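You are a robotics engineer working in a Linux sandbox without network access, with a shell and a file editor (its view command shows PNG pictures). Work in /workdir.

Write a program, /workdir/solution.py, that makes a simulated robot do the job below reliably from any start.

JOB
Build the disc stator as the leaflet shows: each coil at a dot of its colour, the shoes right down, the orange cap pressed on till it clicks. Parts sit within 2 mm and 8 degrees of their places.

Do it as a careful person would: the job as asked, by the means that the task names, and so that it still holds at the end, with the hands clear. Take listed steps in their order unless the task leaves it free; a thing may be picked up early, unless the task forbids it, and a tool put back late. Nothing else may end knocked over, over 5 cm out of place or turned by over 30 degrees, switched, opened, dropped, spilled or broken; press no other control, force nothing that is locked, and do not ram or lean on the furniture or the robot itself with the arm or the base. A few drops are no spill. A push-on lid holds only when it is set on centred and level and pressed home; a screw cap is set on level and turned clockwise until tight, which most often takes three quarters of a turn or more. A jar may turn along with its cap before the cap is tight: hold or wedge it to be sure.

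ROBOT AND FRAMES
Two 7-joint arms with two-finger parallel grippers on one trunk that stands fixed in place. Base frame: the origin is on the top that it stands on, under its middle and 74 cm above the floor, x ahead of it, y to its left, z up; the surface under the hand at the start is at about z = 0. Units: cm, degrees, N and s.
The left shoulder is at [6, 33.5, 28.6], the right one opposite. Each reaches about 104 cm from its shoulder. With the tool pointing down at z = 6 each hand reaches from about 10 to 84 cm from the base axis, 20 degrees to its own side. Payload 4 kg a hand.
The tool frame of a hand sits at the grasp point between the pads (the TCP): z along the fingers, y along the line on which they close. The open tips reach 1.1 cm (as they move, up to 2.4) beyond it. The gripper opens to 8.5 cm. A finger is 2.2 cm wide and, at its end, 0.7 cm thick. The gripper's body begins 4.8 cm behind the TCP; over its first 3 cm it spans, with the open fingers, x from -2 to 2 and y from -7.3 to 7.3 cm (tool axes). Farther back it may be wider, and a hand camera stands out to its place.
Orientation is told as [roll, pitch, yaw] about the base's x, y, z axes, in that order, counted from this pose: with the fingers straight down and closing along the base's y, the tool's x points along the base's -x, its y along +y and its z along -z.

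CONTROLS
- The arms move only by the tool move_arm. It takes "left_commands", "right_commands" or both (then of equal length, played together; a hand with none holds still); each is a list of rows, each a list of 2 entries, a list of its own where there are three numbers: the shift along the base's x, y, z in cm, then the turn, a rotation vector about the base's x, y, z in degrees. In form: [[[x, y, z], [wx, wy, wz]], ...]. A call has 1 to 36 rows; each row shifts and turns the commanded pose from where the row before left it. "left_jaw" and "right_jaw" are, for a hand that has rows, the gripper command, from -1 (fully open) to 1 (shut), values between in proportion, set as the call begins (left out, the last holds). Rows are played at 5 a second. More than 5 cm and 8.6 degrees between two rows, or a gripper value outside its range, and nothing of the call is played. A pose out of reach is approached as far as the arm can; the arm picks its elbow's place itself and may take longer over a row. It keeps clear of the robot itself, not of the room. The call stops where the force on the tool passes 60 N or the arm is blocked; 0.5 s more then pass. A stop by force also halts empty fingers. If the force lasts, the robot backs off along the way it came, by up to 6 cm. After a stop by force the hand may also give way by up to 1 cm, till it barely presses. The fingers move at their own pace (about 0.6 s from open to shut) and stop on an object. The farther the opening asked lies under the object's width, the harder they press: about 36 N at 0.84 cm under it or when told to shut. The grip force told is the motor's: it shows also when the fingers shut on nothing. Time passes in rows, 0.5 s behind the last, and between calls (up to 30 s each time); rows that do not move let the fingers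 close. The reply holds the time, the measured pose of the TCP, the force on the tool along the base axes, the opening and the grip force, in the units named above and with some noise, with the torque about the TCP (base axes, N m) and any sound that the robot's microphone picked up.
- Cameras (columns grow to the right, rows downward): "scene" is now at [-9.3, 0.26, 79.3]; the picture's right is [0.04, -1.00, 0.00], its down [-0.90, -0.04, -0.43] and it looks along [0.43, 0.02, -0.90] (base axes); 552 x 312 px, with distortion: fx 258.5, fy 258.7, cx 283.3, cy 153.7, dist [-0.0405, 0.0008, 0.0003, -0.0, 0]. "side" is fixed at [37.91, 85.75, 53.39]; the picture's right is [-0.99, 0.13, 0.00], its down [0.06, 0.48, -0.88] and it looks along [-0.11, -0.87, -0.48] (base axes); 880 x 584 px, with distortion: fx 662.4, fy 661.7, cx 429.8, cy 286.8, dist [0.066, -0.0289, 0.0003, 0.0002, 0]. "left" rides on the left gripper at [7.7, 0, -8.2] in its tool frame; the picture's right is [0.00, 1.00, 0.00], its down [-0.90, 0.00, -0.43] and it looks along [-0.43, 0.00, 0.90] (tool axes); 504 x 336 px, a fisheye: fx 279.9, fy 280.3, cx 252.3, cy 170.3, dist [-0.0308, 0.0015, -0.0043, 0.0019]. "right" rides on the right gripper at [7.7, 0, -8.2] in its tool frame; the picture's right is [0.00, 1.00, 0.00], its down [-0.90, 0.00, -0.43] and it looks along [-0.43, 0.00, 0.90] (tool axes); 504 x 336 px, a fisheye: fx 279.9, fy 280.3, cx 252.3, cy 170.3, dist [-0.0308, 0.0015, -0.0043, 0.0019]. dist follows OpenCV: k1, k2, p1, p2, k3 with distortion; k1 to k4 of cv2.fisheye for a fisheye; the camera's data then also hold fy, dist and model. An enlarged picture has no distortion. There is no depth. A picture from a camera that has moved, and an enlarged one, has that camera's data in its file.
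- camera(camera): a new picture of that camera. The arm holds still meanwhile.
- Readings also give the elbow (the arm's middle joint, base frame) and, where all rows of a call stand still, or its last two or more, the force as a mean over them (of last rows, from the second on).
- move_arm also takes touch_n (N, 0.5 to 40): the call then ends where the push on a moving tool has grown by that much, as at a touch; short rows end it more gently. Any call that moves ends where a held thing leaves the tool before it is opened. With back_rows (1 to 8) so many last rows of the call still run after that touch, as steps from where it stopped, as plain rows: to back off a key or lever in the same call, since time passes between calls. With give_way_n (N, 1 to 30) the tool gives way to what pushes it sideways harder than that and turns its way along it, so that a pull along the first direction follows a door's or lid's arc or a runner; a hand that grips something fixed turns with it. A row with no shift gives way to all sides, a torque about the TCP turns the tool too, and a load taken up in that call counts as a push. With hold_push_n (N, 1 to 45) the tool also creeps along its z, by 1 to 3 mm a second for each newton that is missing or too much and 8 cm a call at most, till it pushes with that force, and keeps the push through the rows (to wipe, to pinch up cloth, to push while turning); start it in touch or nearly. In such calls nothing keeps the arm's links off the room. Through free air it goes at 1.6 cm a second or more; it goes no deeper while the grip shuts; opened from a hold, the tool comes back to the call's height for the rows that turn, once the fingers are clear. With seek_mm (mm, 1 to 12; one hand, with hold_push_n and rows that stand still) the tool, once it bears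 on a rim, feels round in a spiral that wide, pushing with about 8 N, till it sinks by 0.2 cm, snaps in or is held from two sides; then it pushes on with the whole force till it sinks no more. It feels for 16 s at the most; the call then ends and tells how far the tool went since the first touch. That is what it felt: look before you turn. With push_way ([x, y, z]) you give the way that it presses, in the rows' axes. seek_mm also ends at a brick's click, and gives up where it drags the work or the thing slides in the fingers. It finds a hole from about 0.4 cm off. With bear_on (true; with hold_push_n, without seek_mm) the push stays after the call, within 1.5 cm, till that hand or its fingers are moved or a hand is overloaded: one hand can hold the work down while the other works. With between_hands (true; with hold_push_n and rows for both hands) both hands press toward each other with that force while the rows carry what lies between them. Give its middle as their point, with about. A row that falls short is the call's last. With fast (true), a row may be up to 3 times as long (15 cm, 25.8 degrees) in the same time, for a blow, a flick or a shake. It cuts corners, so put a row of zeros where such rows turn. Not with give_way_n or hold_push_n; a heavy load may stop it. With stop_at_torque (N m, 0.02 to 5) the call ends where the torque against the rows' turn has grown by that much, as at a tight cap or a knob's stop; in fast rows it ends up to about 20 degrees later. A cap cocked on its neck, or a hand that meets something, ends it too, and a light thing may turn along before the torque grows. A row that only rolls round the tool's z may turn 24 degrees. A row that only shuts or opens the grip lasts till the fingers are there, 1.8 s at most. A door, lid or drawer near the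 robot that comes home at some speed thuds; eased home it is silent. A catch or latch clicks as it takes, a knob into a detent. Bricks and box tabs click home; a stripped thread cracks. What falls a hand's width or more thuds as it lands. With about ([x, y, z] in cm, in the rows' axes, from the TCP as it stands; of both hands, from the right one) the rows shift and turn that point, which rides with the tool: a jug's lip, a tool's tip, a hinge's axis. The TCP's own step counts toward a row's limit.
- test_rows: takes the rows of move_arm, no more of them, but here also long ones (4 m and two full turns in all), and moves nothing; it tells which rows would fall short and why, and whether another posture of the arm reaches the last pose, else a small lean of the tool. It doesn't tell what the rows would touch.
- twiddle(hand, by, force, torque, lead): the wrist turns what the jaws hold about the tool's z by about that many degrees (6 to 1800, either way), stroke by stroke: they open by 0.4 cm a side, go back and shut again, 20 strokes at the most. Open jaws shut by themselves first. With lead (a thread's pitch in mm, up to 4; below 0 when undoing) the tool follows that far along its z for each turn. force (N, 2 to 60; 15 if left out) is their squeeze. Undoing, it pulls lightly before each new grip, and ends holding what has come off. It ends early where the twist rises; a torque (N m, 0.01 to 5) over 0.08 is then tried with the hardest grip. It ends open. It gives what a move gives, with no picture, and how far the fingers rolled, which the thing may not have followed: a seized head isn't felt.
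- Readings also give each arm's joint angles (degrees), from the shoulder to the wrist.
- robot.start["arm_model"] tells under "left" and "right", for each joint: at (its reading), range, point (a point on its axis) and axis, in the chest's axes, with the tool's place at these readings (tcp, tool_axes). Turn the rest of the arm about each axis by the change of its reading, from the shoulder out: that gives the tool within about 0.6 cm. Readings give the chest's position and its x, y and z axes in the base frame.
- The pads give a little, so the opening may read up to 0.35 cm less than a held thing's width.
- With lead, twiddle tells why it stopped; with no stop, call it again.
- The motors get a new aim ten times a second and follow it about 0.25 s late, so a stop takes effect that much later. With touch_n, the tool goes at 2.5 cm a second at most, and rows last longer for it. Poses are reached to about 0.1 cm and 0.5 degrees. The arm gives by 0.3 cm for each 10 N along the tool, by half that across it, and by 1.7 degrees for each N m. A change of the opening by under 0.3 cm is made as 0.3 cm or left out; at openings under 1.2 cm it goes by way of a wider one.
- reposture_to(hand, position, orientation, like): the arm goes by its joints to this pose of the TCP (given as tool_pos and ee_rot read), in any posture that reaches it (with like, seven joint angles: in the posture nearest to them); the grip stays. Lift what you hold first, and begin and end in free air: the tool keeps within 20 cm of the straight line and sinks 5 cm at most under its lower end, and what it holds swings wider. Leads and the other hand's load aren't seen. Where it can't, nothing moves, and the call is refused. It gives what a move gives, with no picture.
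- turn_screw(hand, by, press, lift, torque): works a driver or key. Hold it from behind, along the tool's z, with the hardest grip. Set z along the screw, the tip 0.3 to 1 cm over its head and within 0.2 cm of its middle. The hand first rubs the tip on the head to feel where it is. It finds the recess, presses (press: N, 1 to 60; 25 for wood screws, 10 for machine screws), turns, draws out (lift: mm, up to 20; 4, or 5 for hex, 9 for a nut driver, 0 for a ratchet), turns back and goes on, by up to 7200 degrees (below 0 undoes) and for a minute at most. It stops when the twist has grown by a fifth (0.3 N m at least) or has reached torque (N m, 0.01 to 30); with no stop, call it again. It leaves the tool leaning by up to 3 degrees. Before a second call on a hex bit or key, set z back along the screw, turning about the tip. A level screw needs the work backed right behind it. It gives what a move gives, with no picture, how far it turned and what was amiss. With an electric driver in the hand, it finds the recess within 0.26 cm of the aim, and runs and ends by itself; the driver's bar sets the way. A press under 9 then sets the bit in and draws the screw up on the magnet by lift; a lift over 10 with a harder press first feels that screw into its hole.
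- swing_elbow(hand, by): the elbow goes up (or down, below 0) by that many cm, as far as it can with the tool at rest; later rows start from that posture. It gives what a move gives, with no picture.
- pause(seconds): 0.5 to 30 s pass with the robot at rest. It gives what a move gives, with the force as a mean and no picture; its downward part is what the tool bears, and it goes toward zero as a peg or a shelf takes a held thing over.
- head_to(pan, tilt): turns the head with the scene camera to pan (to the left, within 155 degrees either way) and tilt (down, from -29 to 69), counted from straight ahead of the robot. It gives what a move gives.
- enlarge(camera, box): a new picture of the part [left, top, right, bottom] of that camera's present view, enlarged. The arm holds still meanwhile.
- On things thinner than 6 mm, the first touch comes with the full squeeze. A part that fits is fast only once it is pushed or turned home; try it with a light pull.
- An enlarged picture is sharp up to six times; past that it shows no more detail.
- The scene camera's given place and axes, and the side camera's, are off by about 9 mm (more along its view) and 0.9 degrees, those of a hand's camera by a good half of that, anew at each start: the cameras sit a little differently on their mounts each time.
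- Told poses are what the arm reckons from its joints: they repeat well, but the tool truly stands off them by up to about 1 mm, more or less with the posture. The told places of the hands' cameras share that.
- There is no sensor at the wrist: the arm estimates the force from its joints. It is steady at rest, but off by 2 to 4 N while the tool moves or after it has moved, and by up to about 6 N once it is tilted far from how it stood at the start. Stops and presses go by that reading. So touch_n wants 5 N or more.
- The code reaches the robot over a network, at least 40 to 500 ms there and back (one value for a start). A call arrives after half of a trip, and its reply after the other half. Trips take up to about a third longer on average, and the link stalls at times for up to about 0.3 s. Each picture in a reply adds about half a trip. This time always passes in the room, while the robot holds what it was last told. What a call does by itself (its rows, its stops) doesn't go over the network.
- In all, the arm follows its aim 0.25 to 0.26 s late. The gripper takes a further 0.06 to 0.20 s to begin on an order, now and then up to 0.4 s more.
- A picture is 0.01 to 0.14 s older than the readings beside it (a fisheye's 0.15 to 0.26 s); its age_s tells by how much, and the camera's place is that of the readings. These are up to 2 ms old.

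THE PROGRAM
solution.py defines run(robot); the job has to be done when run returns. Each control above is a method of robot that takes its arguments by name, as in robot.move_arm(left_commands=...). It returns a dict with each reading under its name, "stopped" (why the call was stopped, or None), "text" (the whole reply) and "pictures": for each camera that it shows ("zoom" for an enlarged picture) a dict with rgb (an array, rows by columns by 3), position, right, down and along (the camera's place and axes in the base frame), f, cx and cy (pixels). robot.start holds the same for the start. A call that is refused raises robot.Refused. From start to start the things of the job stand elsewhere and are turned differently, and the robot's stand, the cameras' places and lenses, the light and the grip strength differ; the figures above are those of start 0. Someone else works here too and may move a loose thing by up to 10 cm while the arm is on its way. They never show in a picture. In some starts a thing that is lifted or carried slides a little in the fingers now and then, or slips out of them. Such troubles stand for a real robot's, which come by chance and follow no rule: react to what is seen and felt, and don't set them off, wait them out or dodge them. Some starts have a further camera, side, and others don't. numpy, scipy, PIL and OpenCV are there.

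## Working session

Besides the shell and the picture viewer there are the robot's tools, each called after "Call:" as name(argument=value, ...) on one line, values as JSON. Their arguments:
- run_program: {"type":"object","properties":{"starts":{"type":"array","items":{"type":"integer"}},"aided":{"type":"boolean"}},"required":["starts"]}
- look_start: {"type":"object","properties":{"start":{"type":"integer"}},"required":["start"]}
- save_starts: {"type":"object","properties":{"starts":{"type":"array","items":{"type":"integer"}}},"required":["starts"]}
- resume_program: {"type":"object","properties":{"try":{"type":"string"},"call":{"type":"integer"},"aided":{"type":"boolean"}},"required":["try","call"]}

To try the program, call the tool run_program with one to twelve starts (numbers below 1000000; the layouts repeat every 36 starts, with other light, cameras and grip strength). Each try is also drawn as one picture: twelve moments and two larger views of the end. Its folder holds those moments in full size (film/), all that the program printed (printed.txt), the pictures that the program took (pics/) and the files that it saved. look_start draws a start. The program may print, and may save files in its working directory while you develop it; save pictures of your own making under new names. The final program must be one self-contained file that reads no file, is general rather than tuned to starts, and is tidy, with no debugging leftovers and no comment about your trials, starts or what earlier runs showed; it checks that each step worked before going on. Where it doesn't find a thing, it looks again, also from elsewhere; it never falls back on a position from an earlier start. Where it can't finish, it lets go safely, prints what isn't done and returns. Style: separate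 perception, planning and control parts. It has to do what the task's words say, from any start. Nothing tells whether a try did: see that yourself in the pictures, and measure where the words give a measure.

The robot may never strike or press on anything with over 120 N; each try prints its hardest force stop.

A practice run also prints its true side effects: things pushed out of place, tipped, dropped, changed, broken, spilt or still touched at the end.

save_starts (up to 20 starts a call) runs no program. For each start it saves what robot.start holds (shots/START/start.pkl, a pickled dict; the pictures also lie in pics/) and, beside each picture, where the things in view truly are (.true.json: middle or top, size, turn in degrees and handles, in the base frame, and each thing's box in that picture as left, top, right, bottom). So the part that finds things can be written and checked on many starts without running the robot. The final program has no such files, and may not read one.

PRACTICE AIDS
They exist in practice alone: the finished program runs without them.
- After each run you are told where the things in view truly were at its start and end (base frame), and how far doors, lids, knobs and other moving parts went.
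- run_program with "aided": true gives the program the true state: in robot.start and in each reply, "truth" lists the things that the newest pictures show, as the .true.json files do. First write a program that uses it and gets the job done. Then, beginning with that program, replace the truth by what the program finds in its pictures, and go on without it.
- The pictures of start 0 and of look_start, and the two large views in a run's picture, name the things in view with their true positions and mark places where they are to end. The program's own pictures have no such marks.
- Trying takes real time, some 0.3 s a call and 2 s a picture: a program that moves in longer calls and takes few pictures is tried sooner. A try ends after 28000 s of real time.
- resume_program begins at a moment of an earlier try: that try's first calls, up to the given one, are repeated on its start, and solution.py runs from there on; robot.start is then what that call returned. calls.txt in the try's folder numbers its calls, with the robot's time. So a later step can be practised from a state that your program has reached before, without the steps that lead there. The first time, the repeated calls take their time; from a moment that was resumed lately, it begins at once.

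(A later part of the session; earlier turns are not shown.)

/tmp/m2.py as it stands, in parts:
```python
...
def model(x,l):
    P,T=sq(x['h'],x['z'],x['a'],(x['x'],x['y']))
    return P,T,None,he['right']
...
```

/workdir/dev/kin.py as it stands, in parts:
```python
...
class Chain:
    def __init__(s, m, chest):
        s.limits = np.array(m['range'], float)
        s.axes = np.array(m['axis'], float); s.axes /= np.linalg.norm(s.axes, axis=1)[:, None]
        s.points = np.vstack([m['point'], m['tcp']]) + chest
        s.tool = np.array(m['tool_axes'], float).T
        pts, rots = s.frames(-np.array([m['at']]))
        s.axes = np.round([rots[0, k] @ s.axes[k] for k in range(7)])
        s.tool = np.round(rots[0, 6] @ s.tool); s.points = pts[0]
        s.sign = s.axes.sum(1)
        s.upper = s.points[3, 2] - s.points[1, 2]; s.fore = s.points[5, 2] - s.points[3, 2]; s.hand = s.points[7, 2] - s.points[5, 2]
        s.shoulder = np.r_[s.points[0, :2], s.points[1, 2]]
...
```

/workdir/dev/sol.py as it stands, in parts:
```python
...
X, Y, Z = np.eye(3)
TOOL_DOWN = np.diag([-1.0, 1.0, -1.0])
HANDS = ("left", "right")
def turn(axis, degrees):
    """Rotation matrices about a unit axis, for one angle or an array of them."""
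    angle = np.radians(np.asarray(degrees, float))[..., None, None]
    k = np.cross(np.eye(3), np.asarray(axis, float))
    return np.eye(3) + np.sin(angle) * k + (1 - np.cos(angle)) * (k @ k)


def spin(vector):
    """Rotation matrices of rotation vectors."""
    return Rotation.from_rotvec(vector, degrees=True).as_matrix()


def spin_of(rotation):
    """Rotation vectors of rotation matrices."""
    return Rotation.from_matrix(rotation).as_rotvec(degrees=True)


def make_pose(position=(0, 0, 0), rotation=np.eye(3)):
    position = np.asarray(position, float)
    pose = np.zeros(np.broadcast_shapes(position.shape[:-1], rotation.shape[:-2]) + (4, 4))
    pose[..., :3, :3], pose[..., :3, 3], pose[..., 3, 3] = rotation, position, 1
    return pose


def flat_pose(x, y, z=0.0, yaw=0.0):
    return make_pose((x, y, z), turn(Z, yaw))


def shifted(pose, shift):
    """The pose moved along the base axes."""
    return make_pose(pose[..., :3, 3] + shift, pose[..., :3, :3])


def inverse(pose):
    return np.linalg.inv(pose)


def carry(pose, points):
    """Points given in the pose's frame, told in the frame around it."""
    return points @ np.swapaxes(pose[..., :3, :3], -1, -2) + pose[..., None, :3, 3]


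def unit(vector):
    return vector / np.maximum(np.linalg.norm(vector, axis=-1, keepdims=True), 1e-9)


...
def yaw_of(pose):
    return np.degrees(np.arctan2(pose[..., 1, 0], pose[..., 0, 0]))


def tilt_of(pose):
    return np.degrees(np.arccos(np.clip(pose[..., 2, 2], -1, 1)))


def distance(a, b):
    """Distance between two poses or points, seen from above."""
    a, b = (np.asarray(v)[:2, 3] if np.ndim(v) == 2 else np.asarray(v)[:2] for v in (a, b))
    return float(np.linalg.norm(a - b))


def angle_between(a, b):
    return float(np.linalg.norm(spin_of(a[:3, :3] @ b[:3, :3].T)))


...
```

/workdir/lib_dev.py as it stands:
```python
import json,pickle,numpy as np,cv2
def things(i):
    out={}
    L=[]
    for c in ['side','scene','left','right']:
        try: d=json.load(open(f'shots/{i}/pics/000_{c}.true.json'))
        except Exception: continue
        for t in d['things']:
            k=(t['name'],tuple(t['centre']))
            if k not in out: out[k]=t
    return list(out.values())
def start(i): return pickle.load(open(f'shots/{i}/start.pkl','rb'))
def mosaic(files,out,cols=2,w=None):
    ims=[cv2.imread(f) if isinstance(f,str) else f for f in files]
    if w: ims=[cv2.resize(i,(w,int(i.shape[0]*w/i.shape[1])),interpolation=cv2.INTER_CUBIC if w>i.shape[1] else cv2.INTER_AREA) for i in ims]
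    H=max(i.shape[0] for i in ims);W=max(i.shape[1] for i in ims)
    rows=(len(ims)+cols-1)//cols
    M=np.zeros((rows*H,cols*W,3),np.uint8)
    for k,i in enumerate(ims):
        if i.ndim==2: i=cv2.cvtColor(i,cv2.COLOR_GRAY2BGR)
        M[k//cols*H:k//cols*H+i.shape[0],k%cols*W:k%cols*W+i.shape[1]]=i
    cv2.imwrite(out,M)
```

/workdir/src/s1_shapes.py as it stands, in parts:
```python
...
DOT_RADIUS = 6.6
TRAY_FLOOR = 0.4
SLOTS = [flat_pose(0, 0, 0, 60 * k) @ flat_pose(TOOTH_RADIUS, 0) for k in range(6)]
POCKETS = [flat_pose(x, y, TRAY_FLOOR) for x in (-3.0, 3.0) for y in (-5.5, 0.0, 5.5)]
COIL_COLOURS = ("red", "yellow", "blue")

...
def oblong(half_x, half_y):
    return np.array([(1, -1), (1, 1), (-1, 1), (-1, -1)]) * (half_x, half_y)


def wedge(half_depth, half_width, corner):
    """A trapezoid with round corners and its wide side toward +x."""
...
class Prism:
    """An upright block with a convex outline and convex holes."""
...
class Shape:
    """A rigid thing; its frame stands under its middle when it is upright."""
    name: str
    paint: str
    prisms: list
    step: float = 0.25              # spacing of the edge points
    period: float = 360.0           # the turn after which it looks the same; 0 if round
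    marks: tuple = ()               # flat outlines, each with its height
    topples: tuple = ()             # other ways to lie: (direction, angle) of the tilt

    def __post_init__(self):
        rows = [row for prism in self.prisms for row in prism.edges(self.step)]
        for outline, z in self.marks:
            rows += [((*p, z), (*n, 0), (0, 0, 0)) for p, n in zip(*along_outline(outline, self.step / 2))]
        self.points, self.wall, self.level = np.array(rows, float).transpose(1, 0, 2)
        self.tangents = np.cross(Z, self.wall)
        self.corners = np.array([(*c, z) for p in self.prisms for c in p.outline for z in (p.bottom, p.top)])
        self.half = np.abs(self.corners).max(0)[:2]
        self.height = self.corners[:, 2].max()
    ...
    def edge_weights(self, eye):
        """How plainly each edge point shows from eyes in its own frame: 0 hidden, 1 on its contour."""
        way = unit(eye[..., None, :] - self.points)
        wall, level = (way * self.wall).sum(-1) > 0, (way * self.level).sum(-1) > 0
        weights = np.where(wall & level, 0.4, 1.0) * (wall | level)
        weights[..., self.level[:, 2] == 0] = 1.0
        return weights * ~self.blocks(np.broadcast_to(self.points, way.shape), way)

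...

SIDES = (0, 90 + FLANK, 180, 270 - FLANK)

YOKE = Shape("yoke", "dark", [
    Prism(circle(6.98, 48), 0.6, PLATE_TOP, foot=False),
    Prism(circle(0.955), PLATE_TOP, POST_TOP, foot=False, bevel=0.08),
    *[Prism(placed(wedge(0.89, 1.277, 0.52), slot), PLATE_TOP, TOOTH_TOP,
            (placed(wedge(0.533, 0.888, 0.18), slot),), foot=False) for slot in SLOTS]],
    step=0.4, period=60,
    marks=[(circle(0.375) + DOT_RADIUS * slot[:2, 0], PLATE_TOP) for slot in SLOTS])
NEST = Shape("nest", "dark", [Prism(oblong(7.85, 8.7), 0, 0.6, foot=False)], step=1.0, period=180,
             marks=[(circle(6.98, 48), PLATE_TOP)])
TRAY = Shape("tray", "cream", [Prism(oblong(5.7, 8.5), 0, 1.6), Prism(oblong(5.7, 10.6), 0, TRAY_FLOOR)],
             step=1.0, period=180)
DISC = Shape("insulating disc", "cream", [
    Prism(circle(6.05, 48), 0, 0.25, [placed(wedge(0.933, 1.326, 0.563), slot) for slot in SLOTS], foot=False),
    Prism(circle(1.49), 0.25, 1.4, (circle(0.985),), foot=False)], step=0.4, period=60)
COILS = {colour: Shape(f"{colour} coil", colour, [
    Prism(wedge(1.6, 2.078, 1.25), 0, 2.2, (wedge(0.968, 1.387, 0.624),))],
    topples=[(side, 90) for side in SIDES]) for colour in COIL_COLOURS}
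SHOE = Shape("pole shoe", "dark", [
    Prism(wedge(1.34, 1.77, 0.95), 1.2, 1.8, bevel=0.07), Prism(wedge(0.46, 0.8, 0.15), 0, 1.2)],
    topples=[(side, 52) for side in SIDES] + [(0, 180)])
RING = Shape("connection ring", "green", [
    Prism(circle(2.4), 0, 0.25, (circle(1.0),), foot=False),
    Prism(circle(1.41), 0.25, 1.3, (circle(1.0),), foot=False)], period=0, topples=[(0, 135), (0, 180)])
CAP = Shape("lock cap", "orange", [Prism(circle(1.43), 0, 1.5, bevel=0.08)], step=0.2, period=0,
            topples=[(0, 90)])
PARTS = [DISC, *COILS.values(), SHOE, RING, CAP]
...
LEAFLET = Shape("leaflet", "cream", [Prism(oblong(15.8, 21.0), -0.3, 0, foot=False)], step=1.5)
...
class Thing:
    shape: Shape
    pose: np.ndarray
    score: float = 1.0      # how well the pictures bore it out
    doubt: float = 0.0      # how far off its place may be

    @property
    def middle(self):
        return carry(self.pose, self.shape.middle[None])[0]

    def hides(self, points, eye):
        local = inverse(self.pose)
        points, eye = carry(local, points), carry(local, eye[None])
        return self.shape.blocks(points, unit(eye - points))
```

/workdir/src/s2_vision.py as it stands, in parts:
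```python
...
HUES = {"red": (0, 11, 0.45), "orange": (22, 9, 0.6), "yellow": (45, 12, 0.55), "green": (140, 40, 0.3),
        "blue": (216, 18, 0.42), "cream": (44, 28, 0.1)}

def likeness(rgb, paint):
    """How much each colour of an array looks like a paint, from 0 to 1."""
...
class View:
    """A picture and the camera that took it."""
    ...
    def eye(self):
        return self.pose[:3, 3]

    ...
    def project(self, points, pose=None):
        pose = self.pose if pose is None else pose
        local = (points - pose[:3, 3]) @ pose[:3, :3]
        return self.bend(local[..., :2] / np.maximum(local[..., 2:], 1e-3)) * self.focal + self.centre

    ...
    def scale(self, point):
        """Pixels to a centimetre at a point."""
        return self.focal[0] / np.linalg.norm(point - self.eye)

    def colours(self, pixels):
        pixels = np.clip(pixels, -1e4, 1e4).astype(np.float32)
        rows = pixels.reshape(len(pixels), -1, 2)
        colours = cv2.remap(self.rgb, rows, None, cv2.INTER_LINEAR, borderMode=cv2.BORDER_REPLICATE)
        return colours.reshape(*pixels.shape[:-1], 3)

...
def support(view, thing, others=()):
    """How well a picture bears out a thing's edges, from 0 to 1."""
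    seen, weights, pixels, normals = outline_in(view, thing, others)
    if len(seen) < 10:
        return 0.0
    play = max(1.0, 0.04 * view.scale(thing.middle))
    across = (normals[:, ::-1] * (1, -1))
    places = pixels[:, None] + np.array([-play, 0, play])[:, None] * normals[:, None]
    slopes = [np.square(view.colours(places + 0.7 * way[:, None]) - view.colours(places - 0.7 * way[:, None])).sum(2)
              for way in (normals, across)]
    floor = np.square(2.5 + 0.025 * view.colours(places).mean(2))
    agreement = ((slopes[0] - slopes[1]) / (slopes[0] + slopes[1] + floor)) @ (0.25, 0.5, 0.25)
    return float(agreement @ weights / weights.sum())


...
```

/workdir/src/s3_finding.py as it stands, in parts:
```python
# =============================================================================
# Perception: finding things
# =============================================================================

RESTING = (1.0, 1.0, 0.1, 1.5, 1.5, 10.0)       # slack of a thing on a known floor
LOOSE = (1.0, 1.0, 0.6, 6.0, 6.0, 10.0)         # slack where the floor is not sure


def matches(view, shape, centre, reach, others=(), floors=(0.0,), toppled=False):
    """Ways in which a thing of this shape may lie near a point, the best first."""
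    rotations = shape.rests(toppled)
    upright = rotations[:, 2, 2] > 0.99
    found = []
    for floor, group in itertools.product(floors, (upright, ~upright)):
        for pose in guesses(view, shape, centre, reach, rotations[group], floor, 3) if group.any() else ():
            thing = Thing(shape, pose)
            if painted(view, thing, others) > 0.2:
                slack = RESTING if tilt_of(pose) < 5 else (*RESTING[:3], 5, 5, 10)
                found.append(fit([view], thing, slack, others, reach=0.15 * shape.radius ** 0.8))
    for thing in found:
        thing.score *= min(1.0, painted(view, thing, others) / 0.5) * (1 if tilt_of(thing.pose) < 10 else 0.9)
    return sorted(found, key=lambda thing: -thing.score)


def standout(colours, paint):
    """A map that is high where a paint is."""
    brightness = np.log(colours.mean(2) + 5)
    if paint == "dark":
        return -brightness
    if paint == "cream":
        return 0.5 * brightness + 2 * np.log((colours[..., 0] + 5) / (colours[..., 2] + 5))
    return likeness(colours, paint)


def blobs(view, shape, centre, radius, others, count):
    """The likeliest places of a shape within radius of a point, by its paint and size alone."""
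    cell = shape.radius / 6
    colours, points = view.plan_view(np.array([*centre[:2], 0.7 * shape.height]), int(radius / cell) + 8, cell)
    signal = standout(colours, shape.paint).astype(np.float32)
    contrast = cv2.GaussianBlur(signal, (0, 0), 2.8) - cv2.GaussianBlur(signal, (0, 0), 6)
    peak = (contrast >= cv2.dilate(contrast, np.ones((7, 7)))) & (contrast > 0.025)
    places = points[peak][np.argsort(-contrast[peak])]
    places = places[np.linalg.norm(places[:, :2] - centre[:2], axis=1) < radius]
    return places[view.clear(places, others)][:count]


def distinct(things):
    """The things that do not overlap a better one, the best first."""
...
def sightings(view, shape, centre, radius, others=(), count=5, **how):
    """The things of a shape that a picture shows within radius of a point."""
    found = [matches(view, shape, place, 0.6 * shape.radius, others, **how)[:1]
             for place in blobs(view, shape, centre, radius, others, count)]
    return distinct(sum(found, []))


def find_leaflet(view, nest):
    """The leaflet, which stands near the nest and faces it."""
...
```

```bash
cd /workdir; python3 - <<'E'
import re
p='src/s1_shapes.py'; s=open(p).read()
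s=s.replace('''POCKETS = [flat_pose(x, y, TRAY_FLOOR) for x in (-3.0, 3.0) for y in (-5.5, 0.0, 5.5)]\n''','')
s=s.replace('Prism(oblong(5.7, 8.5), 0, 1.6), Prism(oblong(5.7, 10.6), 0, TRAY_FLOOR)','Prism(oblong(5.7, 8.4), 0, TRAY_TOP), Prism(oblong(5.7, 9.9), 0, TRAY_FLOOR)')
s=s.replace('TRAY_FLOOR = 0.4\n','TRAY_TOP = 1.6\nTRAY_FLOOR = 0.4\n')
s=s.replace('"dark"','"plain"').replace('"cream"','"plain"')
s=s.replace('''    topples: tuple = ()             # other ways to lie: (direction, angle) of the tilt
''','''    topples: tuple = ()             # other ways to lie: (direction, angle) of the tilt
    pinch: float = 0.0              # height down to which the finger tips take it
''')
s=s.replace('foot=False)], step=0.4, period=60)','foot=False)], step=0.4, period=60, pinch=0.55)')
s=s.replace('topples=[(side, 90) for side in SIDES])','topples=[(side, 90) for side in SIDES], pinch=1.25)')
s=s.replace('+ [(0, 180)])','+ [(0, 180)], pinch=1.32)')
s=s.replace('foot=False)], period=0, topples=[(0, 135), (0, 180)])','foot=False)],\n    period=0, topples=[(0, 135), (0, 180)], pinch=0.6)')
s=s.replace('topples=[(0, 90)])','topples=[(0, 90)], pinch=0.6)')
s=s.replace('''    def hides(self, points, eye):''','''    @property
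    def upright(self):
        return tilt_of(self.pose) < 8

    def hides(self, points, eye):''')
s+='''# =============================================================================
# The hand
# =============================================================================

CAMERA = np.array([7.7, 0.0, -8.2])     # in the tool's frame
HALF_FINGER = 1.1
FINGER = Shape("finger", "plain", [     # from the middle of its tip's inner edge, outward along +y
    Prism(oblong(1.2, 0.42) + (0, 0.37), -3.9, 0.05), Prism(oblong(0.9, 0.7) + (0, 0.7), -3.9, -0.5),
    Prism(oblong(2.0, 2.0) + (0, 1.7), -10, -3.6)], step=2)


def finger_reach(opening):
    """How far the finger tips stand beyond the tool's point."""
    return np.sqrt(5.715 ** 2 - (opening / 2 - 0.63) ** 2) - 3.295


def fingers(tool, opening):
    tip = make_pose((0, opening / 2, finger_reach(opening)))
    return [Thing(FINGER, tool @ flat_pose(0, 0, 0, yaw) @ tip) for yaw in (0, 180)]


def hand_balls(opening):
    """Balls (x, y, z, radius) in the tool's frame that cover the hand and the wrist."""
    y, tip = opening / 2, finger_reach(max(opening - 1.4, 0))
    finger = [(x, y + 0.35, tip - 0.35, 0.35) for x in (-0.75, 0, 0.75)]
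    finger += [(x, y + 0.65, tip - back, 0.7) for x in (-0.4, 0.4) for back in (1.3, 2.4, 3.5)]
    finger += [(0, y + 1.6, tip - 5.2, 1.9), (0, 3.4 + 0.21 * opening, -5.5, 2.2), (0, 2.5, -7.5, 3.0)]
    body = [(0, 0, -z, 4.4) for z in (11, 16, 21, 26, 31)]
    body += [(8.3, 0, -9.4, 2.1), (5.5, 0, -11, 2.0), (4.6, 0, -15.5, 3.2), (-3.8, 0, -9.2, 2.5)]
    return np.vstack([finger, np.array(finger) * (1, -1, 1, 1), body])


'''
open(p,'w').write(s)
p='src/s2_vision.py'; s=open(p).read()
s=s.replace(''', "cream": (44, 28, 0.1)}''','}')
s=s.replace('''    if paint == "dark":
        return np.clip((0.4 - saturation) / 0.15, 0, 1).T''','''    if paint == "plain":
        return np.clip((0.5 - saturation) / 0.15, 0, 1).T''')
s=s.replace('''    if paint == "cream":
        like *= np.clip((0.55 - saturation) / 0.1, 0, 1)
''','')
open(p,'w').write(s)
p='src/s3_finding.py'; s=open(p).read()
a=s.index('def standout'); b=s.index('def blobs')
s=s[:a]+s[b:]
s=s.replace('''    signal = standout(colours, shape.paint).astype(np.float32)
''','''    signal = -np.log(colours.mean(2) + 5) if shape.paint == "plain" else likeness(colours, shape.paint)
''')
s=s.replace('''    found = [matches(view''','''    if shape.radius > 5:
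        return distinct(matches(view, shape, centre, radius, others))
    found = [matches(view''')
open(p,'w').write(s)
E
cat > src/s4_planning.py <<'E'
# =============================================================================
# Planning: reach and clearance
# =============================================================================

JOINT_MARGIN = 4.0
FINGER_PLAY = 1.4       # how much wider than a part the fingers open to take it
STAND_OFF = 4.0         # how far short of a grasp the hand takes its last look


class Linkage:
    """The kinematics of one arm, for many poses at a time."""

    def __init__(self, model, chest):
        self.limits = np.array(model["range"], float)
        self.axes = unit(np.array(model["axis"], float))
        self.points = np.vstack([model["point"], model["tcp"]]) + chest
        points, rotations = self.frames(-np.array([model["at"]]))
        self.points = points[0]
        self.axes = np.round([rotations[0, k] @ self.axes[k] for k in range(7)])
        self.flange = np.round(rotations[0, 6] @ np.transpose(model["tool_axes"]))
        self.signs = self.axes.sum(1)
        self.upper, self.fore, self.hand = np.diff(self.points[1::2, 2])
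        self.shoulder = np.array([*self.points[0, :2], self.points[1, 2]])

    def frames(self, joints):
        """The places of the joints and the tool, and the rotations of the links."""
        points, rotations = [np.tile(self.points[0], (len(joints), 1))], [np.eye(3)]
        for k in range(7):
            rotations.append(rotations[-1] @ turn(self.axes[k], joints[:, k]))
            points.append(points[-1] + rotations[-1] @ (self.points[k + 1] - self.points[k]))
        return np.stack(points, 1), np.stack(rotations[1:], 1)

    def wrists(self, poses):
        return poses[..., :3, 3] - self.hand * poses[..., :3, 2]

    def solve(self, poses):
        """The joint angles with the elbow up, and how far they keep from their limits."""
        wrists, joints = self.wrists(poses), np.zeros((len(poses), 7))
        aim = wrists - self.shoulder
        for _ in range(4):
            span = ((aim ** 2).sum(1) - self.upper ** 2 - self.fore ** 2) / (2 * self.upper * self.fore)
            elbow = np.arccos(np.clip(span, -1, 1))
            lift = np.arctan2(np.hypot(aim[:, 0], aim[:, 1]), aim[:, 2])
            lift -= np.arctan2(self.fore * np.sin(elbow), self.upper + self.fore * np.cos(elbow))
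            joints[:, [0, 1, 3]] = np.degrees([np.arctan2(aim[:, 1], aim[:, 0]), lift, elbow]).T
            joints[:, [0, 1, 3]] *= self.signs[[0, 1, 3]]
            points, rotations = self.frames(joints)
            miss = wrists - points[:, 5]
            aim = aim + np.clip(miss, -3, 3)
        rest = np.swapaxes(rotations[:, 3], 1, 2) @ poses[:, :3, :3] @ self.flange.T
        joints[:, 4:] = self.signs[4:] * np.degrees([
            np.arctan2(rest[:, 1, 2], rest[:, 0, 2]), np.arccos(np.clip(rest[:, 2, 2], -1, 1)),
            np.arctan2(rest[:, 2, 1], -rest[:, 2, 0])]).T
        margin = np.minimum(joints - self.limits[:, 0], self.limits[:, 1] - joints)
        margin[:, 3] = np.minimum(margin[:, 3], joints[:, 3] - 15)
        margin[:, 5] = np.minimum(margin[:, 5], joints[:, 5] - 10)
        return joints, np.where(np.linalg.norm(miss, axis=1) < 0.3, margin.min(1), -90)

    def swing(self, start, goal, rolls):
        """Poses from start to goal that go round the arm's base; rolls are the last joint's angles."""
        ends, share = np.array([start, goal]), np.linspace(0, 1, 30)
        out = (self.wrists(ends) - self.shoulder)[:, :2]
        bearings = np.degrees(np.arctan2(out[:, 1], out[:, 0]))
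        own = turn(Z, -bearings) @ ends[:, :3, :3] @ turn(Z, -self.signs[6] * np.asarray(rolls))
        bearing, radius, roll, height = (np.interp(share, (0, 1), v) for v in (
            bearings, np.linalg.norm(out, axis=1), rolls, ends[:, 2, 3]))
        rotations = turn(Z, bearing) @ spin(share[:, None] * spin_of(own[1] @ own[0].T)) @ own[0]
        rotations = rotations @ turn(Z, self.signs[6] * roll)
        positions = self.shoulder + turn(Z, bearing)[:, :, 0] * radius[:, None] + self.hand * rotations[:, :, 2]
        positions[:, 2] = height
        return make_pose(positions, rotations)


@dataclass
class Block:
    """An obstacle: a box about its pose, with its upright edges rounded."""
    pose: np.ndarray
    half: tuple
    rounding: float = 0.0
    berth: float = 0.0

    def gaps(self, points):
        out = np.abs((points - self.pose[:3, 3]) @ self.pose[:3, :3]) - self.half
        level = out[..., :2] + self.rounding
        level = np.linalg.norm(np.maximum(level, 0), axis=-1) + np.minimum(level.max(-1), 0) - self.rounding
        outside = np.hypot(np.maximum(level, 0), np.maximum(out[..., 2], 0))
        return outside + np.minimum(np.maximum(level, out[..., 2]), 0) - self.berth


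def column(foot, head, radius, berth=1.5):
    foot, head = np.array(foot, float), np.array(head, float)
    rotation = Rotation.align_vectors([head - foot], [Z])[0].as_matrix()
    return Block(make_pose((foot + head) / 2, rotation), (radius, radius, np.linalg.norm(head - foot) / 2),
                 radius, berth)


def blocks_of(thing):
    if thing.shape is LEAFLET:
        return [Block(thing.pose @ flat_pose(0, 0, -6), (*LEAFLET.half, 6), berth=1.5)]
    if thing.shape is YOKE:
        return [Block(thing.pose @ flat_pose(0, 0, 2.8), (7.5, 7.5, 2.8), 7.5)]
    blocks = []
    for prism in thing.shape.prisms:
        half = np.abs(prism.outline).max(0)
        rounding = 0 if len(prism.outline) == 4 else half.min() * (1 if half[0] == half[1] else 0.6)
        blocks.append(Block(thing.pose @ flat_pose(0, 0, (prism.top + prism.bottom) / 2),
                            (*(half + thing.doubt), (prism.top - prism.bottom) / 2), rounding + thing.doubt))
    return blocks


HEAD_MOUNT = [column((0, 0, 0), (0, 0, 5.5), 5.3), column((0, 0, 0), (-9, 0, 75), 2.3),
              Block(flat_pose(2.0, 0, 9.5), (5.3, 2.5, 2.3), berth=1.5)]


def load_balls(load):
    """Balls that cover a held thing, whose pose is given in the tool's frame."""
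    corners = carry(load.pose, load.shape.corners)
    return np.column_stack([corners, np.zeros(len(corners))])[::max(1, len(corners) // 30) | 1]


class Space:
    """Where one arm may go among the given things."""

    def __init__(self, linkages, hand, things):
        self.linkage = linkages[hand]
        self.blocks = HEAD_MOUNT + [block for thing in things for block in blocks_of(thing)]
        self.blocks += [column(arm.shoulder * (1, 1, 0), arm.shoulder + 6 * Z, 5.0) for arm in linkages.values()]
        self.blocks += [column(arm.shoulder, arm.shoulder + 45 * Z, 9.0) for name, arm in linkages.items()
                        if name != hand]

    def gaps(self, poses, balls):
        """How clear of the table and the obstacles the balls keep in each pose."""
        centres = carry(poses, balls[:, :3])
        gaps = centres[..., 2]
        for block in self.blocks:
            gaps = np.minimum(gaps, block.gaps(centres))
        return (gaps - balls[:, 3]).min(-1)

    def costs(self, poses, balls, least=0.03, back=0.0):
        """How awkward each pose is, with the way back from it along the tool; infinite if it can't be."""
        costs = np.zeros(len(poses))
        for pose in [poses] + [poses @ flat_pose(0, 0, -back * share) for share in (0.4, 1) if back]:
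            margins = self.linkage.solve(pose)[1]
            costs[margins < JOINT_MARGIN] = np.inf
            open_ = np.isfinite(costs)
            gaps = self.gaps(pose[open_], balls)
            costs[open_] += np.where(gaps < least, np.inf, 0.5 * np.maximum(0, 20 - margins[open_]))
        return costs

    def route(self, start, roll, goal, balls):
        """The lowest free way for the tool, as poses; None if there is none."""
        goal_roll = self.linkage.solve(goal[None])[0][0, 6]
        least = min(1.2, self.gaps(np.array([start, goal]), balls).min() - 0.1)
        for height in (0, 9, 13, 20, 28, 36, 44):
            ends = [shifted(pose, Z * max(0, height - pose[2, 3])) for pose in (start, goal)]
            direct = self.linkage.swing(*ends, (roll, goal_roll))
            ways = [direct]
            for pull in (12, 24):
                inward = unit((self.linkage.shoulder - direct[15, :3, 3]) * (1, 1, 0))
                ways.append(shifted(direct, np.outer(np.sin(np.linspace(0, np.pi, 30)), pull * inward)))
            for way in ways:
                poses = np.concatenate([straight(start, ends[0], 4), way, straight(ends[1], goal, 4)])
                joints, margins = self.linkage.solve(poses[4:])
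                if (margins.min() > 1 and np.abs(np.diff(joints, axis=0)).max() < 60
                        and self.gaps(poses, balls).min() > least):
                    return poses
        return None

    def viewpoint(self, point, away, like, balls):
        """A pose from which the hand's camera sees a point from about above, turned nearly as like is."""
        leans = [np.eye(3)] + [turn(turn(Z, way) @ Y, lean) for lean in (12, 24, 36, 48) for way in range(0, 360, 30)]
        rotations = (np.array(leans)[:, None] @ turn(Z, np.arange(0, 360, 20)) @ TOOL_DOWN).reshape(-1, 3, 3)
        rotations = np.concatenate([like[None, :3, :3], rotations])
        sight = turn(Y, -12) @ Z
        poses = make_pose(point - rotations @ (CAMERA + away * sight), rotations)
        line = [(*(CAMERA + length * sight), -0.7) for length in np.arange(3, away - 6, 2.0)]
        costs = self.costs(poses, np.vstack([balls, line]), least=1.0)
        costs += np.degrees(np.arccos(np.clip(-(rotations @ sight)[:, 2], -1, 1)))
        costs += 0.15 * np.linalg.norm(spin_of(rotations @ like[:3, :3].T), axis=1)
        return poses[costs.argmin()] if np.isfinite(costs.min()) else None


def straight(start, goal, count):
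    """Poses along the straight way from start to goal, without the start."""
    share = np.arange(1, count + 1)[:, None] / count
    rotations = spin(share * spin_of(goal[:3, :3] @ start[:3, :3].T)) @ start[:3, :3]
    return make_pose(start[:3, 3] + share * (goal[:3, 3] - start[:3, 3]), rotations)


# =============================================================================
# Planning: grasps
# =============================================================================

@dataclass
class Plan:
    """Take a thing with a hand in a pose, and bring it to a goal: its seat, or a better place to lie."""
    hand: str
    grasp: np.ndarray
    width: float
    goal: np.ndarray
    cost: float
    seats: bool


def gripped_prism(shape):
    return max(shape.prisms, key=lambda prism: prism.top)


def fitting_grasps(thing):
    """Grasps from straight above that leave room for the fingers in the stator: poses and width."""
    shape = thing.shape
    width = 2 * gripped_prism(shape).outline[:, 0].max()
    yaws = (90, 270) if shape.period == 360 else np.arange(0, 360, 15)
    grips = make_pose(Z * (shape.pinch + finger_reach(width)), turn(Z, yaws) @ TOOL_DOWN)
    return flat_pose(*thing.pose[:3, 3], yaw_of(thing.pose)) @ grips, width


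def leaning_grasps(thing):
    """All grasps across a thing, however it lies, as groups of: poses, width, costs."""
    prism = gripped_prism(thing.shape)
    centre = carry(thing.pose, Z[None] * (prism.top + prism.bottom) / 2)[0]
    floor = carry(thing.pose, thing.shape.corners)[:, 2].min()
    own_yaws = np.arange(0, 180, 15)
    ways = turn(Z, own_yaws)[:, :, 0] @ thing.pose[:3, :3].T
    if not thing.upright and tilt_of(thing.pose) < 172:
        level = unit(np.cross(thing.pose[:3, 2], Z))
        ways = np.vstack([ways[np.abs(ways[:, 2]) < 0.25], level])
    lows = {floor + thing.shape.pinch, floor + 0.5} if thing.upright else {floor + 0.3, floor + 0.7, floor + 1.2}
    for way in ways:
        own_way = way @ thing.pose[:3, :3]
        across = prism.outline @ own_way[:2]
        width = np.ptp(across)
        middle = centre + way * (across.max() + across.min()) / 2
        poses, costs = [], []
        for side, lean, low in itertools.product((1, -1), range(-56, 57, 8), lows):
            closing = side * unit(way * (1, 1, 0))
            rotation = turn(closing, lean) @ np.transpose([np.cross(closing, -Z), closing, -Z])
            sine, cosine = np.sin(np.radians(abs(lean))), np.cos(np.radians(lean))
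            aside = 0.5 * min(1, abs(lean) / 16) if middle[2] - low < 0.7 else 0
            depth = min(1.1, (middle[2] - low - (HALF_FINGER - aside) * sine) / cosine)
            if depth > -0.3:
                tip = middle + rotation @ (aside * np.sign(rotation[2, 0]), 0, depth)
                poses.append(make_pose(tip - finger_reach(width) * rotation[:, 2], rotation))
                costs.append(0.5 * abs(lean) + 12 * max(0, 0.6 - depth))
        skew = abs(own_way[1]) * (1.3 - abs(own_way[1])) if thing.shape.period == 360 else 0
        if poses:
            yield np.array(poses), width, np.array(costs) + 30 * skew + 60 * abs(way[2])


def plan_fitting(space, hand, thing, seats):
    """The best way to take an upright thing straight to one of its seats, or None."""
    if not thing.upright:
        return None
    grasps, width = fitting_grasps(thing)
    balls = hand_balls(width + FINGER_PLAY)
    taking = space.costs(grasps, balls, back=STAND_OFF)
    plans = []
    for seat in seats:
        setting = seat @ inverse(flat_pose(*thing.pose[:3, 3], yaw_of(thing.pose))) @ grasps
        joints, margins = space.linkage.solve(setting)
        costs = taking + space.costs(shifted(setting, 6 * Z), balls) + 1.5 * np.maximum(0, 20 - margins)
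        costs += 0.02 * np.abs(joints[:, 6] - space.linkage.solve(grasps)[0][:, 6])
        costs[margins < JOINT_MARGIN] = np.inf
        plans += [Plan(hand, grasp, width, seat, cost, True) for grasp, cost in zip(grasps, costs) if cost < np.inf]
    return min(plans, key=lambda plan: plan.cost, default=None)


def plan_shifting(space, hand, thing, goals, goal_costs):
    """The best way to take a thing, however it lies, and set it down in one of the goal poses."""
    options = []
    for grasps, width, costs in leaning_grasps(thing):
        costs = costs + space.costs(grasps, hand_balls(width + FINGER_PLAY), back=STAND_OFF)
        options += [(cost, grasp, width) for cost, grasp in zip(costs, grasps) if cost < np.inf]
    best = None
    for cost, grasp, width in sorted(options, key=lambda option: option[0])[:120]:
        if best and best.cost <= cost + goal_costs.min():
            break
        setting = goals @ inverse(thing.pose) @ grasp
        lean = 180 - tilt_of(setting)
        costs = np.where(lean < 60, cost + goal_costs + 0.3 * lean, np.inf)
        near = np.isfinite(costs)
        costs[near] += space.costs(setting[near], hand_balls(width + FINGER_PLAY), least=0.12, back=STAND_OFF)
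        if costs.min() < (best.cost if best else np.inf):
            best = Plan(hand, grasp, width, goals[costs.argmin()], costs.min(), False)
    return best


E
cat > src/s5_control.py <<'E'
# =============================================================================
# Control
# =============================================================================

class Setback(Exception):
    """A step that did not work, and may be tried anew."""


def jaw_for(opening):
    return float(np.clip(1 - opening / 4.25, -1, 1))


def rows_along(start, poses, step, swivel=8.0):
    """Rows for move_arm that lead from start through the poses, at an even pace."""
    poses = np.concatenate([start[None], poses])
    turns = spin_of(poses[1:, :3, :3] @ np.swapaxes(poses[:-1, :3, :3], 1, 2))
    shifts = np.diff(poses[:, :3, 3], axis=0)
    lengths = np.maximum(np.linalg.norm(shifts, axis=1) / step, np.linalg.norm(turns, axis=1) / swivel)
    marks = np.concatenate([[0], np.cumsum(lengths + 1e-6)])
    at = np.linspace(0, marks[-1], max(1, int(np.ceil(marks[-1] - 0.01))) + 1)
    k = np.clip(np.searchsorted(marks, at) - 1, 0, len(lengths) - 1)
    share = ((at - marks[k]) / np.diff(marks)[k])[:, None]
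    positions, rotations = poses[k, :3, 3] + share * shifts[k], spin(share * turns[k]) @ poses[k, :3, :3]
    return np.stack([np.diff(positions, axis=0), spin_of(rotations[1:] @ np.swapaxes(rotations[:-1], 1, 2))], 1)


class Body:
    """The robot's controls, told in poses and views."""

    def __init__(self, robot):
        self.robot, self.reading = robot, dict(robot.start)
        chest = np.array(robot.start["chest position"])
        self.linkages = {hand: Linkage(robot.start["arm_model"][hand], chest) for hand in HANDS}
        self.mounts = {}        # how each hand's camera sits off its told place
        self.hand_pictures = {hand: (self.tool(hand), robot.start["pictures"][hand]) for hand in HANDS}

    def call(self, control, **arguments):
        try:
            reply = getattr(self.robot, control)(**arguments)
        except self.robot.Refused as refusal:
            raise Setback(f"{control} was refused: {refusal}") from refusal
        self.reading.update(reply)
        return reply

    def tool(self, hand):
        rotation = Rotation.from_euler("xyz", self.reading[f"{hand}_ee_rot"], degrees=True).as_matrix()
        return make_pose(self.reading[f"{hand}_tool_pos"], rotation @ TOOL_DOWN)

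    def joints(self, hand):
        return np.array(self.reading[f"{hand}_joint angles"])

    def opening(self, hand):
        return self.reading[f"{hand}_opening"]

    def play(self, hand, rows, opening=None, **options):
        """Plays rows, and tells why they stopped, if they did."""
        if opening is not None:
            options[f"{hand}_jaw"] = jaw_for(opening)
        for part in np.array_split(rows, -(-len(rows) // 36)):
            stopped = self.call("move_arm", **{f"{hand}_commands": part.tolist()}, **options)["stopped"]
            if stopped:
                return stopped
        return None

    def follow(self, hand, poses, step=4.0, settle=0, **options):
        rows = rows_along(self.tool(hand), np.reshape(poses, (-1, 4, 4)), step)
        return self.play(hand, np.concatenate([rows, np.zeros((settle, 2, 3))]), **options)

    def stay(self, hand, rows=1, **options):
        return self.play(hand, np.zeros((rows, 2, 3)), **options)

    def reposture(self, hand, pose):
        angles = Rotation.from_matrix(pose[:3, :3] @ TOOL_DOWN).as_euler("xyz", degrees=True)
        like = self.linkages[hand].solve(pose[None])[0][0]
        self.call("reposture_to", hand=hand, position=pose[:3, 3].tolist(), orientation=angles.tolist(),
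                  like=like.tolist())

    def at(self, hand, pose, within=0.6):
        tool = self.tool(hand)
        return np.linalg.norm(tool[:3, 3] - pose[:3, 3]) < within and angle_between(tool, pose) < 5 * within

    def picture(self, camera, box=None):
        if box is None:
            return self.call("camera", camera=camera)["pictures"][camera]
        return self.call("enlarge", camera=camera, box=[int(v) for v in box])["pictures"]["zoom"]

    def hand_view(self, hand, point=None, half=0.0):
        """What a hand's camera sees: everything, or enlarged to half a width round a point."""
        tool, box = self.tool(hand), None
        correction = tool @ self.mounts.get(hand, np.eye(4)) @ inverse(tool)
        if point is not None:
            first_tool, first_picture = self.hand_pictures[hand]
            whole = View(first_picture, correction @ tool @ inverse(first_tool))
            reach = np.clip(half * whole.scale(point), 50, whole.size[1] / 2)
            centre = np.clip(whole.project(point), reach, whole.size - reach)
            box = [*(centre - reach), *(centre + reach)]
        return View(self.picture(hand, box), correction, tool, fingers(tool, self.opening(hand)))


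E
cat > /tmp/v4.py <<'E'
import sys; sys.path.insert(0,'/workdir/dev')
from t import *
KIND={s.name:s for s in PARTS}
for i in range(36):
    st=start(i); v=View(st['pictures']['scene']); t0=time.time()
    n=sightings(v,NEST,np.array([40,0.]),45)[0]; lf=find_leaflet(v,n)
    Tr=sightings(v,TRAY,n.middle,45,[lf]); D=sightings(v,DISC,n.middle,45,[lf])
    d=[t for t in things(i) if 'disc' in t['name']][0]
    P=np.array([t['centre'] for t in things(i) if t['centre'][2]==1.3 and 'shoe' in t['name']])
    print(i,'nest',n.middle[:2].round(0),'%.2f leaf %.2f'%(n.score,lf.score),'tray',[round(t.score,2) for t in Tr],'%.1f'%distance(Tr[0].middle,(P.min(0)+P.max(0))/2),'disc',[round(t.score,2) for t in D],'%.1f'%distance(D[0].middle,d['centre']),'t%.1f'%(time.time()-t0))
    pickle.dump((n.pose,lf.pose,Tr[0].pose),open(f'/tmp/fix{i}.pkl','wb'))
E
python3 /tmp/v4.py
```

```text
0 nest [28.  2.] 0.90 leaf 0.52 tray [0.61, 0.58, 0.0] 32.5 disc [0.84, 0.55] 1.4 t5.2
1 nest [24. 17.] 0.88 leaf 0.68 tray [0.53, 0.0] 26.0 disc [0.83, 0.45] 0.7 t5.2
2 nest [22. 17.] 0.85 leaf 0.63 tray [0.56, 0.46] 24.1 disc [0.83, 0.45] 1.7 t5.1
3 nest [51. -7.] 0.86 leaf 0.47 tray [0.76, 0.73] 2.2 disc [0.87, 0.38] 2.0 t4.9
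4 nest [53. -5.] 0.82 leaf 0.47 tray [0.65, 0.52, 0.47] 0.1 disc [0.84, 0.37] 0.8 t3.8
5 nest [31. 23.] 0.85 leaf 0.61 tray [0.55] 29.3 disc [0.78, 0.38] 2.7 t3.7
6 nest [29.  3.] 0.87 leaf 0.72 tray [0.66, 0.6, 0.52] 0.8 disc [0.82, 0.43] 0.8 t3.8
7 nest [29. 24.] 0.88 leaf 0.58 tray [0.57, 0.43] 26.4 disc [0.8, 0.44] 1.8 t3.6
8 nest [ 33. -21.] 0.87 leaf 0.63 tray [0.82, 0.8, 0.58] 38.6 disc [0.84, 0.4] 0.6 t3.7
9 nest [29. 13.] 0.90 leaf 0.75 tray [0.55, 0.43] 26.1 disc [0.85, 0.41] 1.9 t3.8
10 nest [28. 14.] 0.89 leaf 0.60 tray [0.89, 0.63, 0.53] 43.5 disc [0.8, 0.44] 2.1 t3.6
11 nest [32. 17.] 0.85 leaf 0.55 tray [0.58, 0.42] 31.1 disc [0.74, 0.41] 3.0 t3.8
12 nest [31. 22.] 0.88 leaf 0.55 tray [0.82, 0.57, 0.53] 35.5 disc [0.78, 0.4] 2.0 t4.2
13 nest [28. 22.] 0.87 leaf 0.68 tray [0.59, 0.25] 27.9 disc [0.81, 0.43] 0.7 t4.5
14 nest [29. 21.] 0.89 leaf 0.69 tray [0.84, 0.79] 31.0 disc [0.83, 0.43] 1.9 t4.8
15 nest [52. -6.] 0.85 leaf 0.46 tray [0.75, 0.73, 0.44] 3.4 disc [0.88, 0.38] 0.7 t4.8
16 nest [28. 15.] 0.90 leaf 0.57 tray [0.9, 0.52] 44.5 disc [0.8, 0.41] 2.6 t4.8
17 nest [47.  6.] 0.81 leaf 0.57 tray [0.75, 0.64, 0.44] 53.9 disc [0.72, 0.41, 0.21] 0.6 t4.3
18 nest [30. 12.] 0.87 leaf 0.67 tray [0.9, 0.6] 46.2 disc [0.81, 0.42] 0.9 t4.2
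19 nest [29. 19.] 0.87 leaf 0.52 tray [0.9, 0.52, 0.5] 42.9 disc [0.8, 0.39] 2.1 t4.2
20 nest [23. 17.] 0.88 leaf 0.67 tray [0.86, 0.55] 46.8 disc [0.83, 0.47] 0.9 t4.4
21 nest [30. 23.] 0.83 leaf 0.54 tray [0.83, 0.57] 43.3 disc [0.77, 0.37] 2.1 t4.5
22 nest [49.  4.] 0.78 leaf 0.51 tray [0.77, 0.61, 0.58] 53.1 disc [0.76, 0.4, 0.23] 3.6 t4.7
23 nest [53. -6.] 0.80 leaf 0.42 tray [0.7, 0.52, 0.47] 1.3 disc [0.79, 0.34] 0.8 t4.6
24 nest [31. 13.] 0.84 leaf 0.52 tray [0.79, 0.57] 34.4 disc [0.81, 0.39] 2.6 t4.5
25 nest [27. 17.] 0.90 leaf 0.70 tray [0.85, 0.53, 0.0] 33.4 disc [0.8, 0.45] 2.6 t4.3
26 nest [54. -5.] 0.83 leaf 0.45 tray [0.83, 0.73, 0.5] 1.1 disc [0.83, 0.4] 1.6 t4.5
27 nest [29.  3.] 0.90 leaf 0.60 tray [0.7, 0.0] 3.4 disc [0.86, 0.47] 1.0 t4.7
28 nest [28. 24.] 0.88 leaf 0.66 tray [0.86, 0.56] 37.6 disc [0.81, 0.44] 3.0 t4.6
29 nest [31. 12.] 0.82 leaf 0.59 tray [0.56, 0.52, 0.5] 3.2 disc [0.79, 0.43] 1.9 t4.3
30 nest [29. 22.] 0.89 leaf 0.63 tray [0.82, 0.74, 0.58] 32.6 disc [0.79, 0.44] 0.7 t4.4
31 nest [18. 10.] 0.87 leaf 0.76 tray [0.88, 0.57] 52.7 disc [0.78, 0.41] 2.2 t4.5
32 nest [29. 18.] 0.91 leaf 0.76 tray [0.88, 0.55] 36.2 disc [0.82, 0.47] 1.5 t4.7
33 nest [52. -5.] 0.82 leaf 0.49 tray [0.74, 0.68, 0.47] 1.0 disc [0.87, 0.39] 1.2 t4.5
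34 nest [29. 17.] 0.84 leaf 0.71 tray [0.65, 0.57] 50.7 disc [0.81, 0.47] 0.8 t4.5
35 nest [24. 21.] 0.89 leaf 0.72 tray [0.86, 0.56] 46.5 disc [0.82, 0.44] 0.9 t4.6
```

```bash
cd /workdir; python3 - <<'E'
p='src/s1_shapes.py'; s=open(p).read()
s=s.replace('''             step=1.0, period=180)
DISC''','''             step=1.0, marks=[(SHOE_PLATE + (x, y), 2.1) for x in (-2.55, 3.45) for y in (-5.5, 0, 5.5)])
DISC''')
s=s.replace('''SIDES = (0,''','''SHOE_PLATE = wedge(1.34, 1.77, 0.95)
SIDES = (0,''').replace('Prism(wedge(1.34, 1.77, 0.95), 1.2','Prism(SHOE_PLATE, 1.2')
open(p,'w').write(s)
p='src/s2_vision.py'; s=open(p).read()
s=s.replace('''    return float(agreement @ weights / weights.sum())''','''    whole = thing.shape.edge_weights(carry(inverse(thing.pose), view.eye[None])[0]).sum()
    return float(agreement @ weights / max(weights.sum(), 0.6 * whole))''')
open(p,'w').write(s)
E
python3 /tmp/v4.py | cut -d' ' -f1,7- | cut -c1-90
```

```text
0 leaf 0.52 tray [0.69] 1.6 disc [0.84, 0.55] 1.4 t4.8
1 0.68 tray [0.43, 0.0] 0.6 disc [0.83, 0.45] 0.7 t4.7
2 0.63 tray [0.41, 0.34, 0.12] 3.9 disc [0.83, 0.45] 1.7 t5.0
3 0.47 tray [0.63, 0.39] 2.3 disc [0.87, 0.38] 2.0 t5.1
4 0.47 tray [0.66, 0.27] 0.2 disc [0.84, 0.37] 0.8 t5.1
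5 0.61 tray [0.48, 0.08] 1.9 disc [0.78, 0.38] 2.7 t4.9
6 leaf 0.72 tray [0.67] 0.8 disc [0.82, 0.43] 0.8 t4.8
7 0.58 tray [0.62, 0.33, 0.11] 1.9 disc [0.8, 0.44] 1.8 t4.7
8 leaf 0.63 tray [0.63] 2.7 disc [0.84, 0.4] 0.6 t4.1
9 0.75 tray [0.62] 2.1 disc [0.85, 0.41] 1.9 t4.2
10 0.60 tray [0.7] 2.3 disc [0.8, 0.44] 2.1 t4.2
11 0.55 tray [0.64, 0.19] 2.1 disc [0.74, 0.41] 3.0 t4.2
12 0.55 tray [0.59, 0.29] 2.3 disc [0.78, 0.4] 2.0 t4.7
13 0.68 tray [0.51] 1.4 disc [0.81, 0.43] 0.7 t5.1
14 0.69 tray [0.44, 0.3] 2.2 disc [0.83, 0.43] 1.9 t4.9
15 0.46 tray [0.65, 0.25] 3.6 disc [0.88, 0.38] 0.7 t4.6
16 0.57 tray [0.64] 2.9 disc [0.8, 0.41] 2.6 t4.5
17 leaf 0.57 tray [0.68] 0.6 disc [0.72, 0.41, 0.21] 0.6 t4.6
18 0.67 tray [0.63, 0.26] 0.7 disc [0.81, 0.42] 0.9 t4.5
19 0.52 tray [0.66, 0.3] 2.0 disc [0.8, 0.39] 2.1 t4.6
20 0.67 tray [0.4, 0.32, 0.29] 1.5 disc [0.83, 0.47] 0.9 t5.2
21 0.54 tray [0.53, 0.3] 4.5 disc [0.77, 0.37] 2.1 t4.1
22 leaf 0.51 tray [0.7] 3.5 disc [0.76, 0.4, 0.23] 3.6 t4.0
23 0.42 tray [0.7, 0.33] 1.3 disc [0.79, 0.34] 0.8 t3.8
24 0.52 tray [0.64, 0.34] 1.6 disc [0.81, 0.39] 2.6 t3.4
25 0.70 tray [0.67] 3.2 disc [0.8, 0.45] 2.6 t4.8
26 0.45 tray [0.66, 0.31] 1.3 disc [0.83, 0.4] 1.6 t5.1
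27 leaf 0.60 tray [0.65, 0.0] 3.4 disc [0.86, 0.47] 1.0 t4.4
28 0.66 tray [0.55, 0.33] 3.1 disc [0.81, 0.44] 3.0 t4.0
29 0.59 tray [0.63, 0.28] 3.1 disc [0.79, 0.43] 1.9 t3.6
30 0.63 tray [0.5, 0.24] 1.6 disc [0.79, 0.44] 0.7 t3.5
31 0.76 tray [0.33, 0.27, 0.09] 29.3 disc [0.78, 0.41] 2.2 t3.5
32 0.76 tray [0.62] 1.7 disc [0.82, 0.47] 1.5 t3.6
33 0.49 tray [0.71, 0.29] 1.1 disc [0.87, 0.39] 1.2 t4.7
34 0.71 tray [0.6] 3.6 disc [0.81, 0.47] 0.8 t4.8
35 0.72 tray [0.39, 0.32] 2.0 disc [0.82, 0.44] 0.9 t5.0
```

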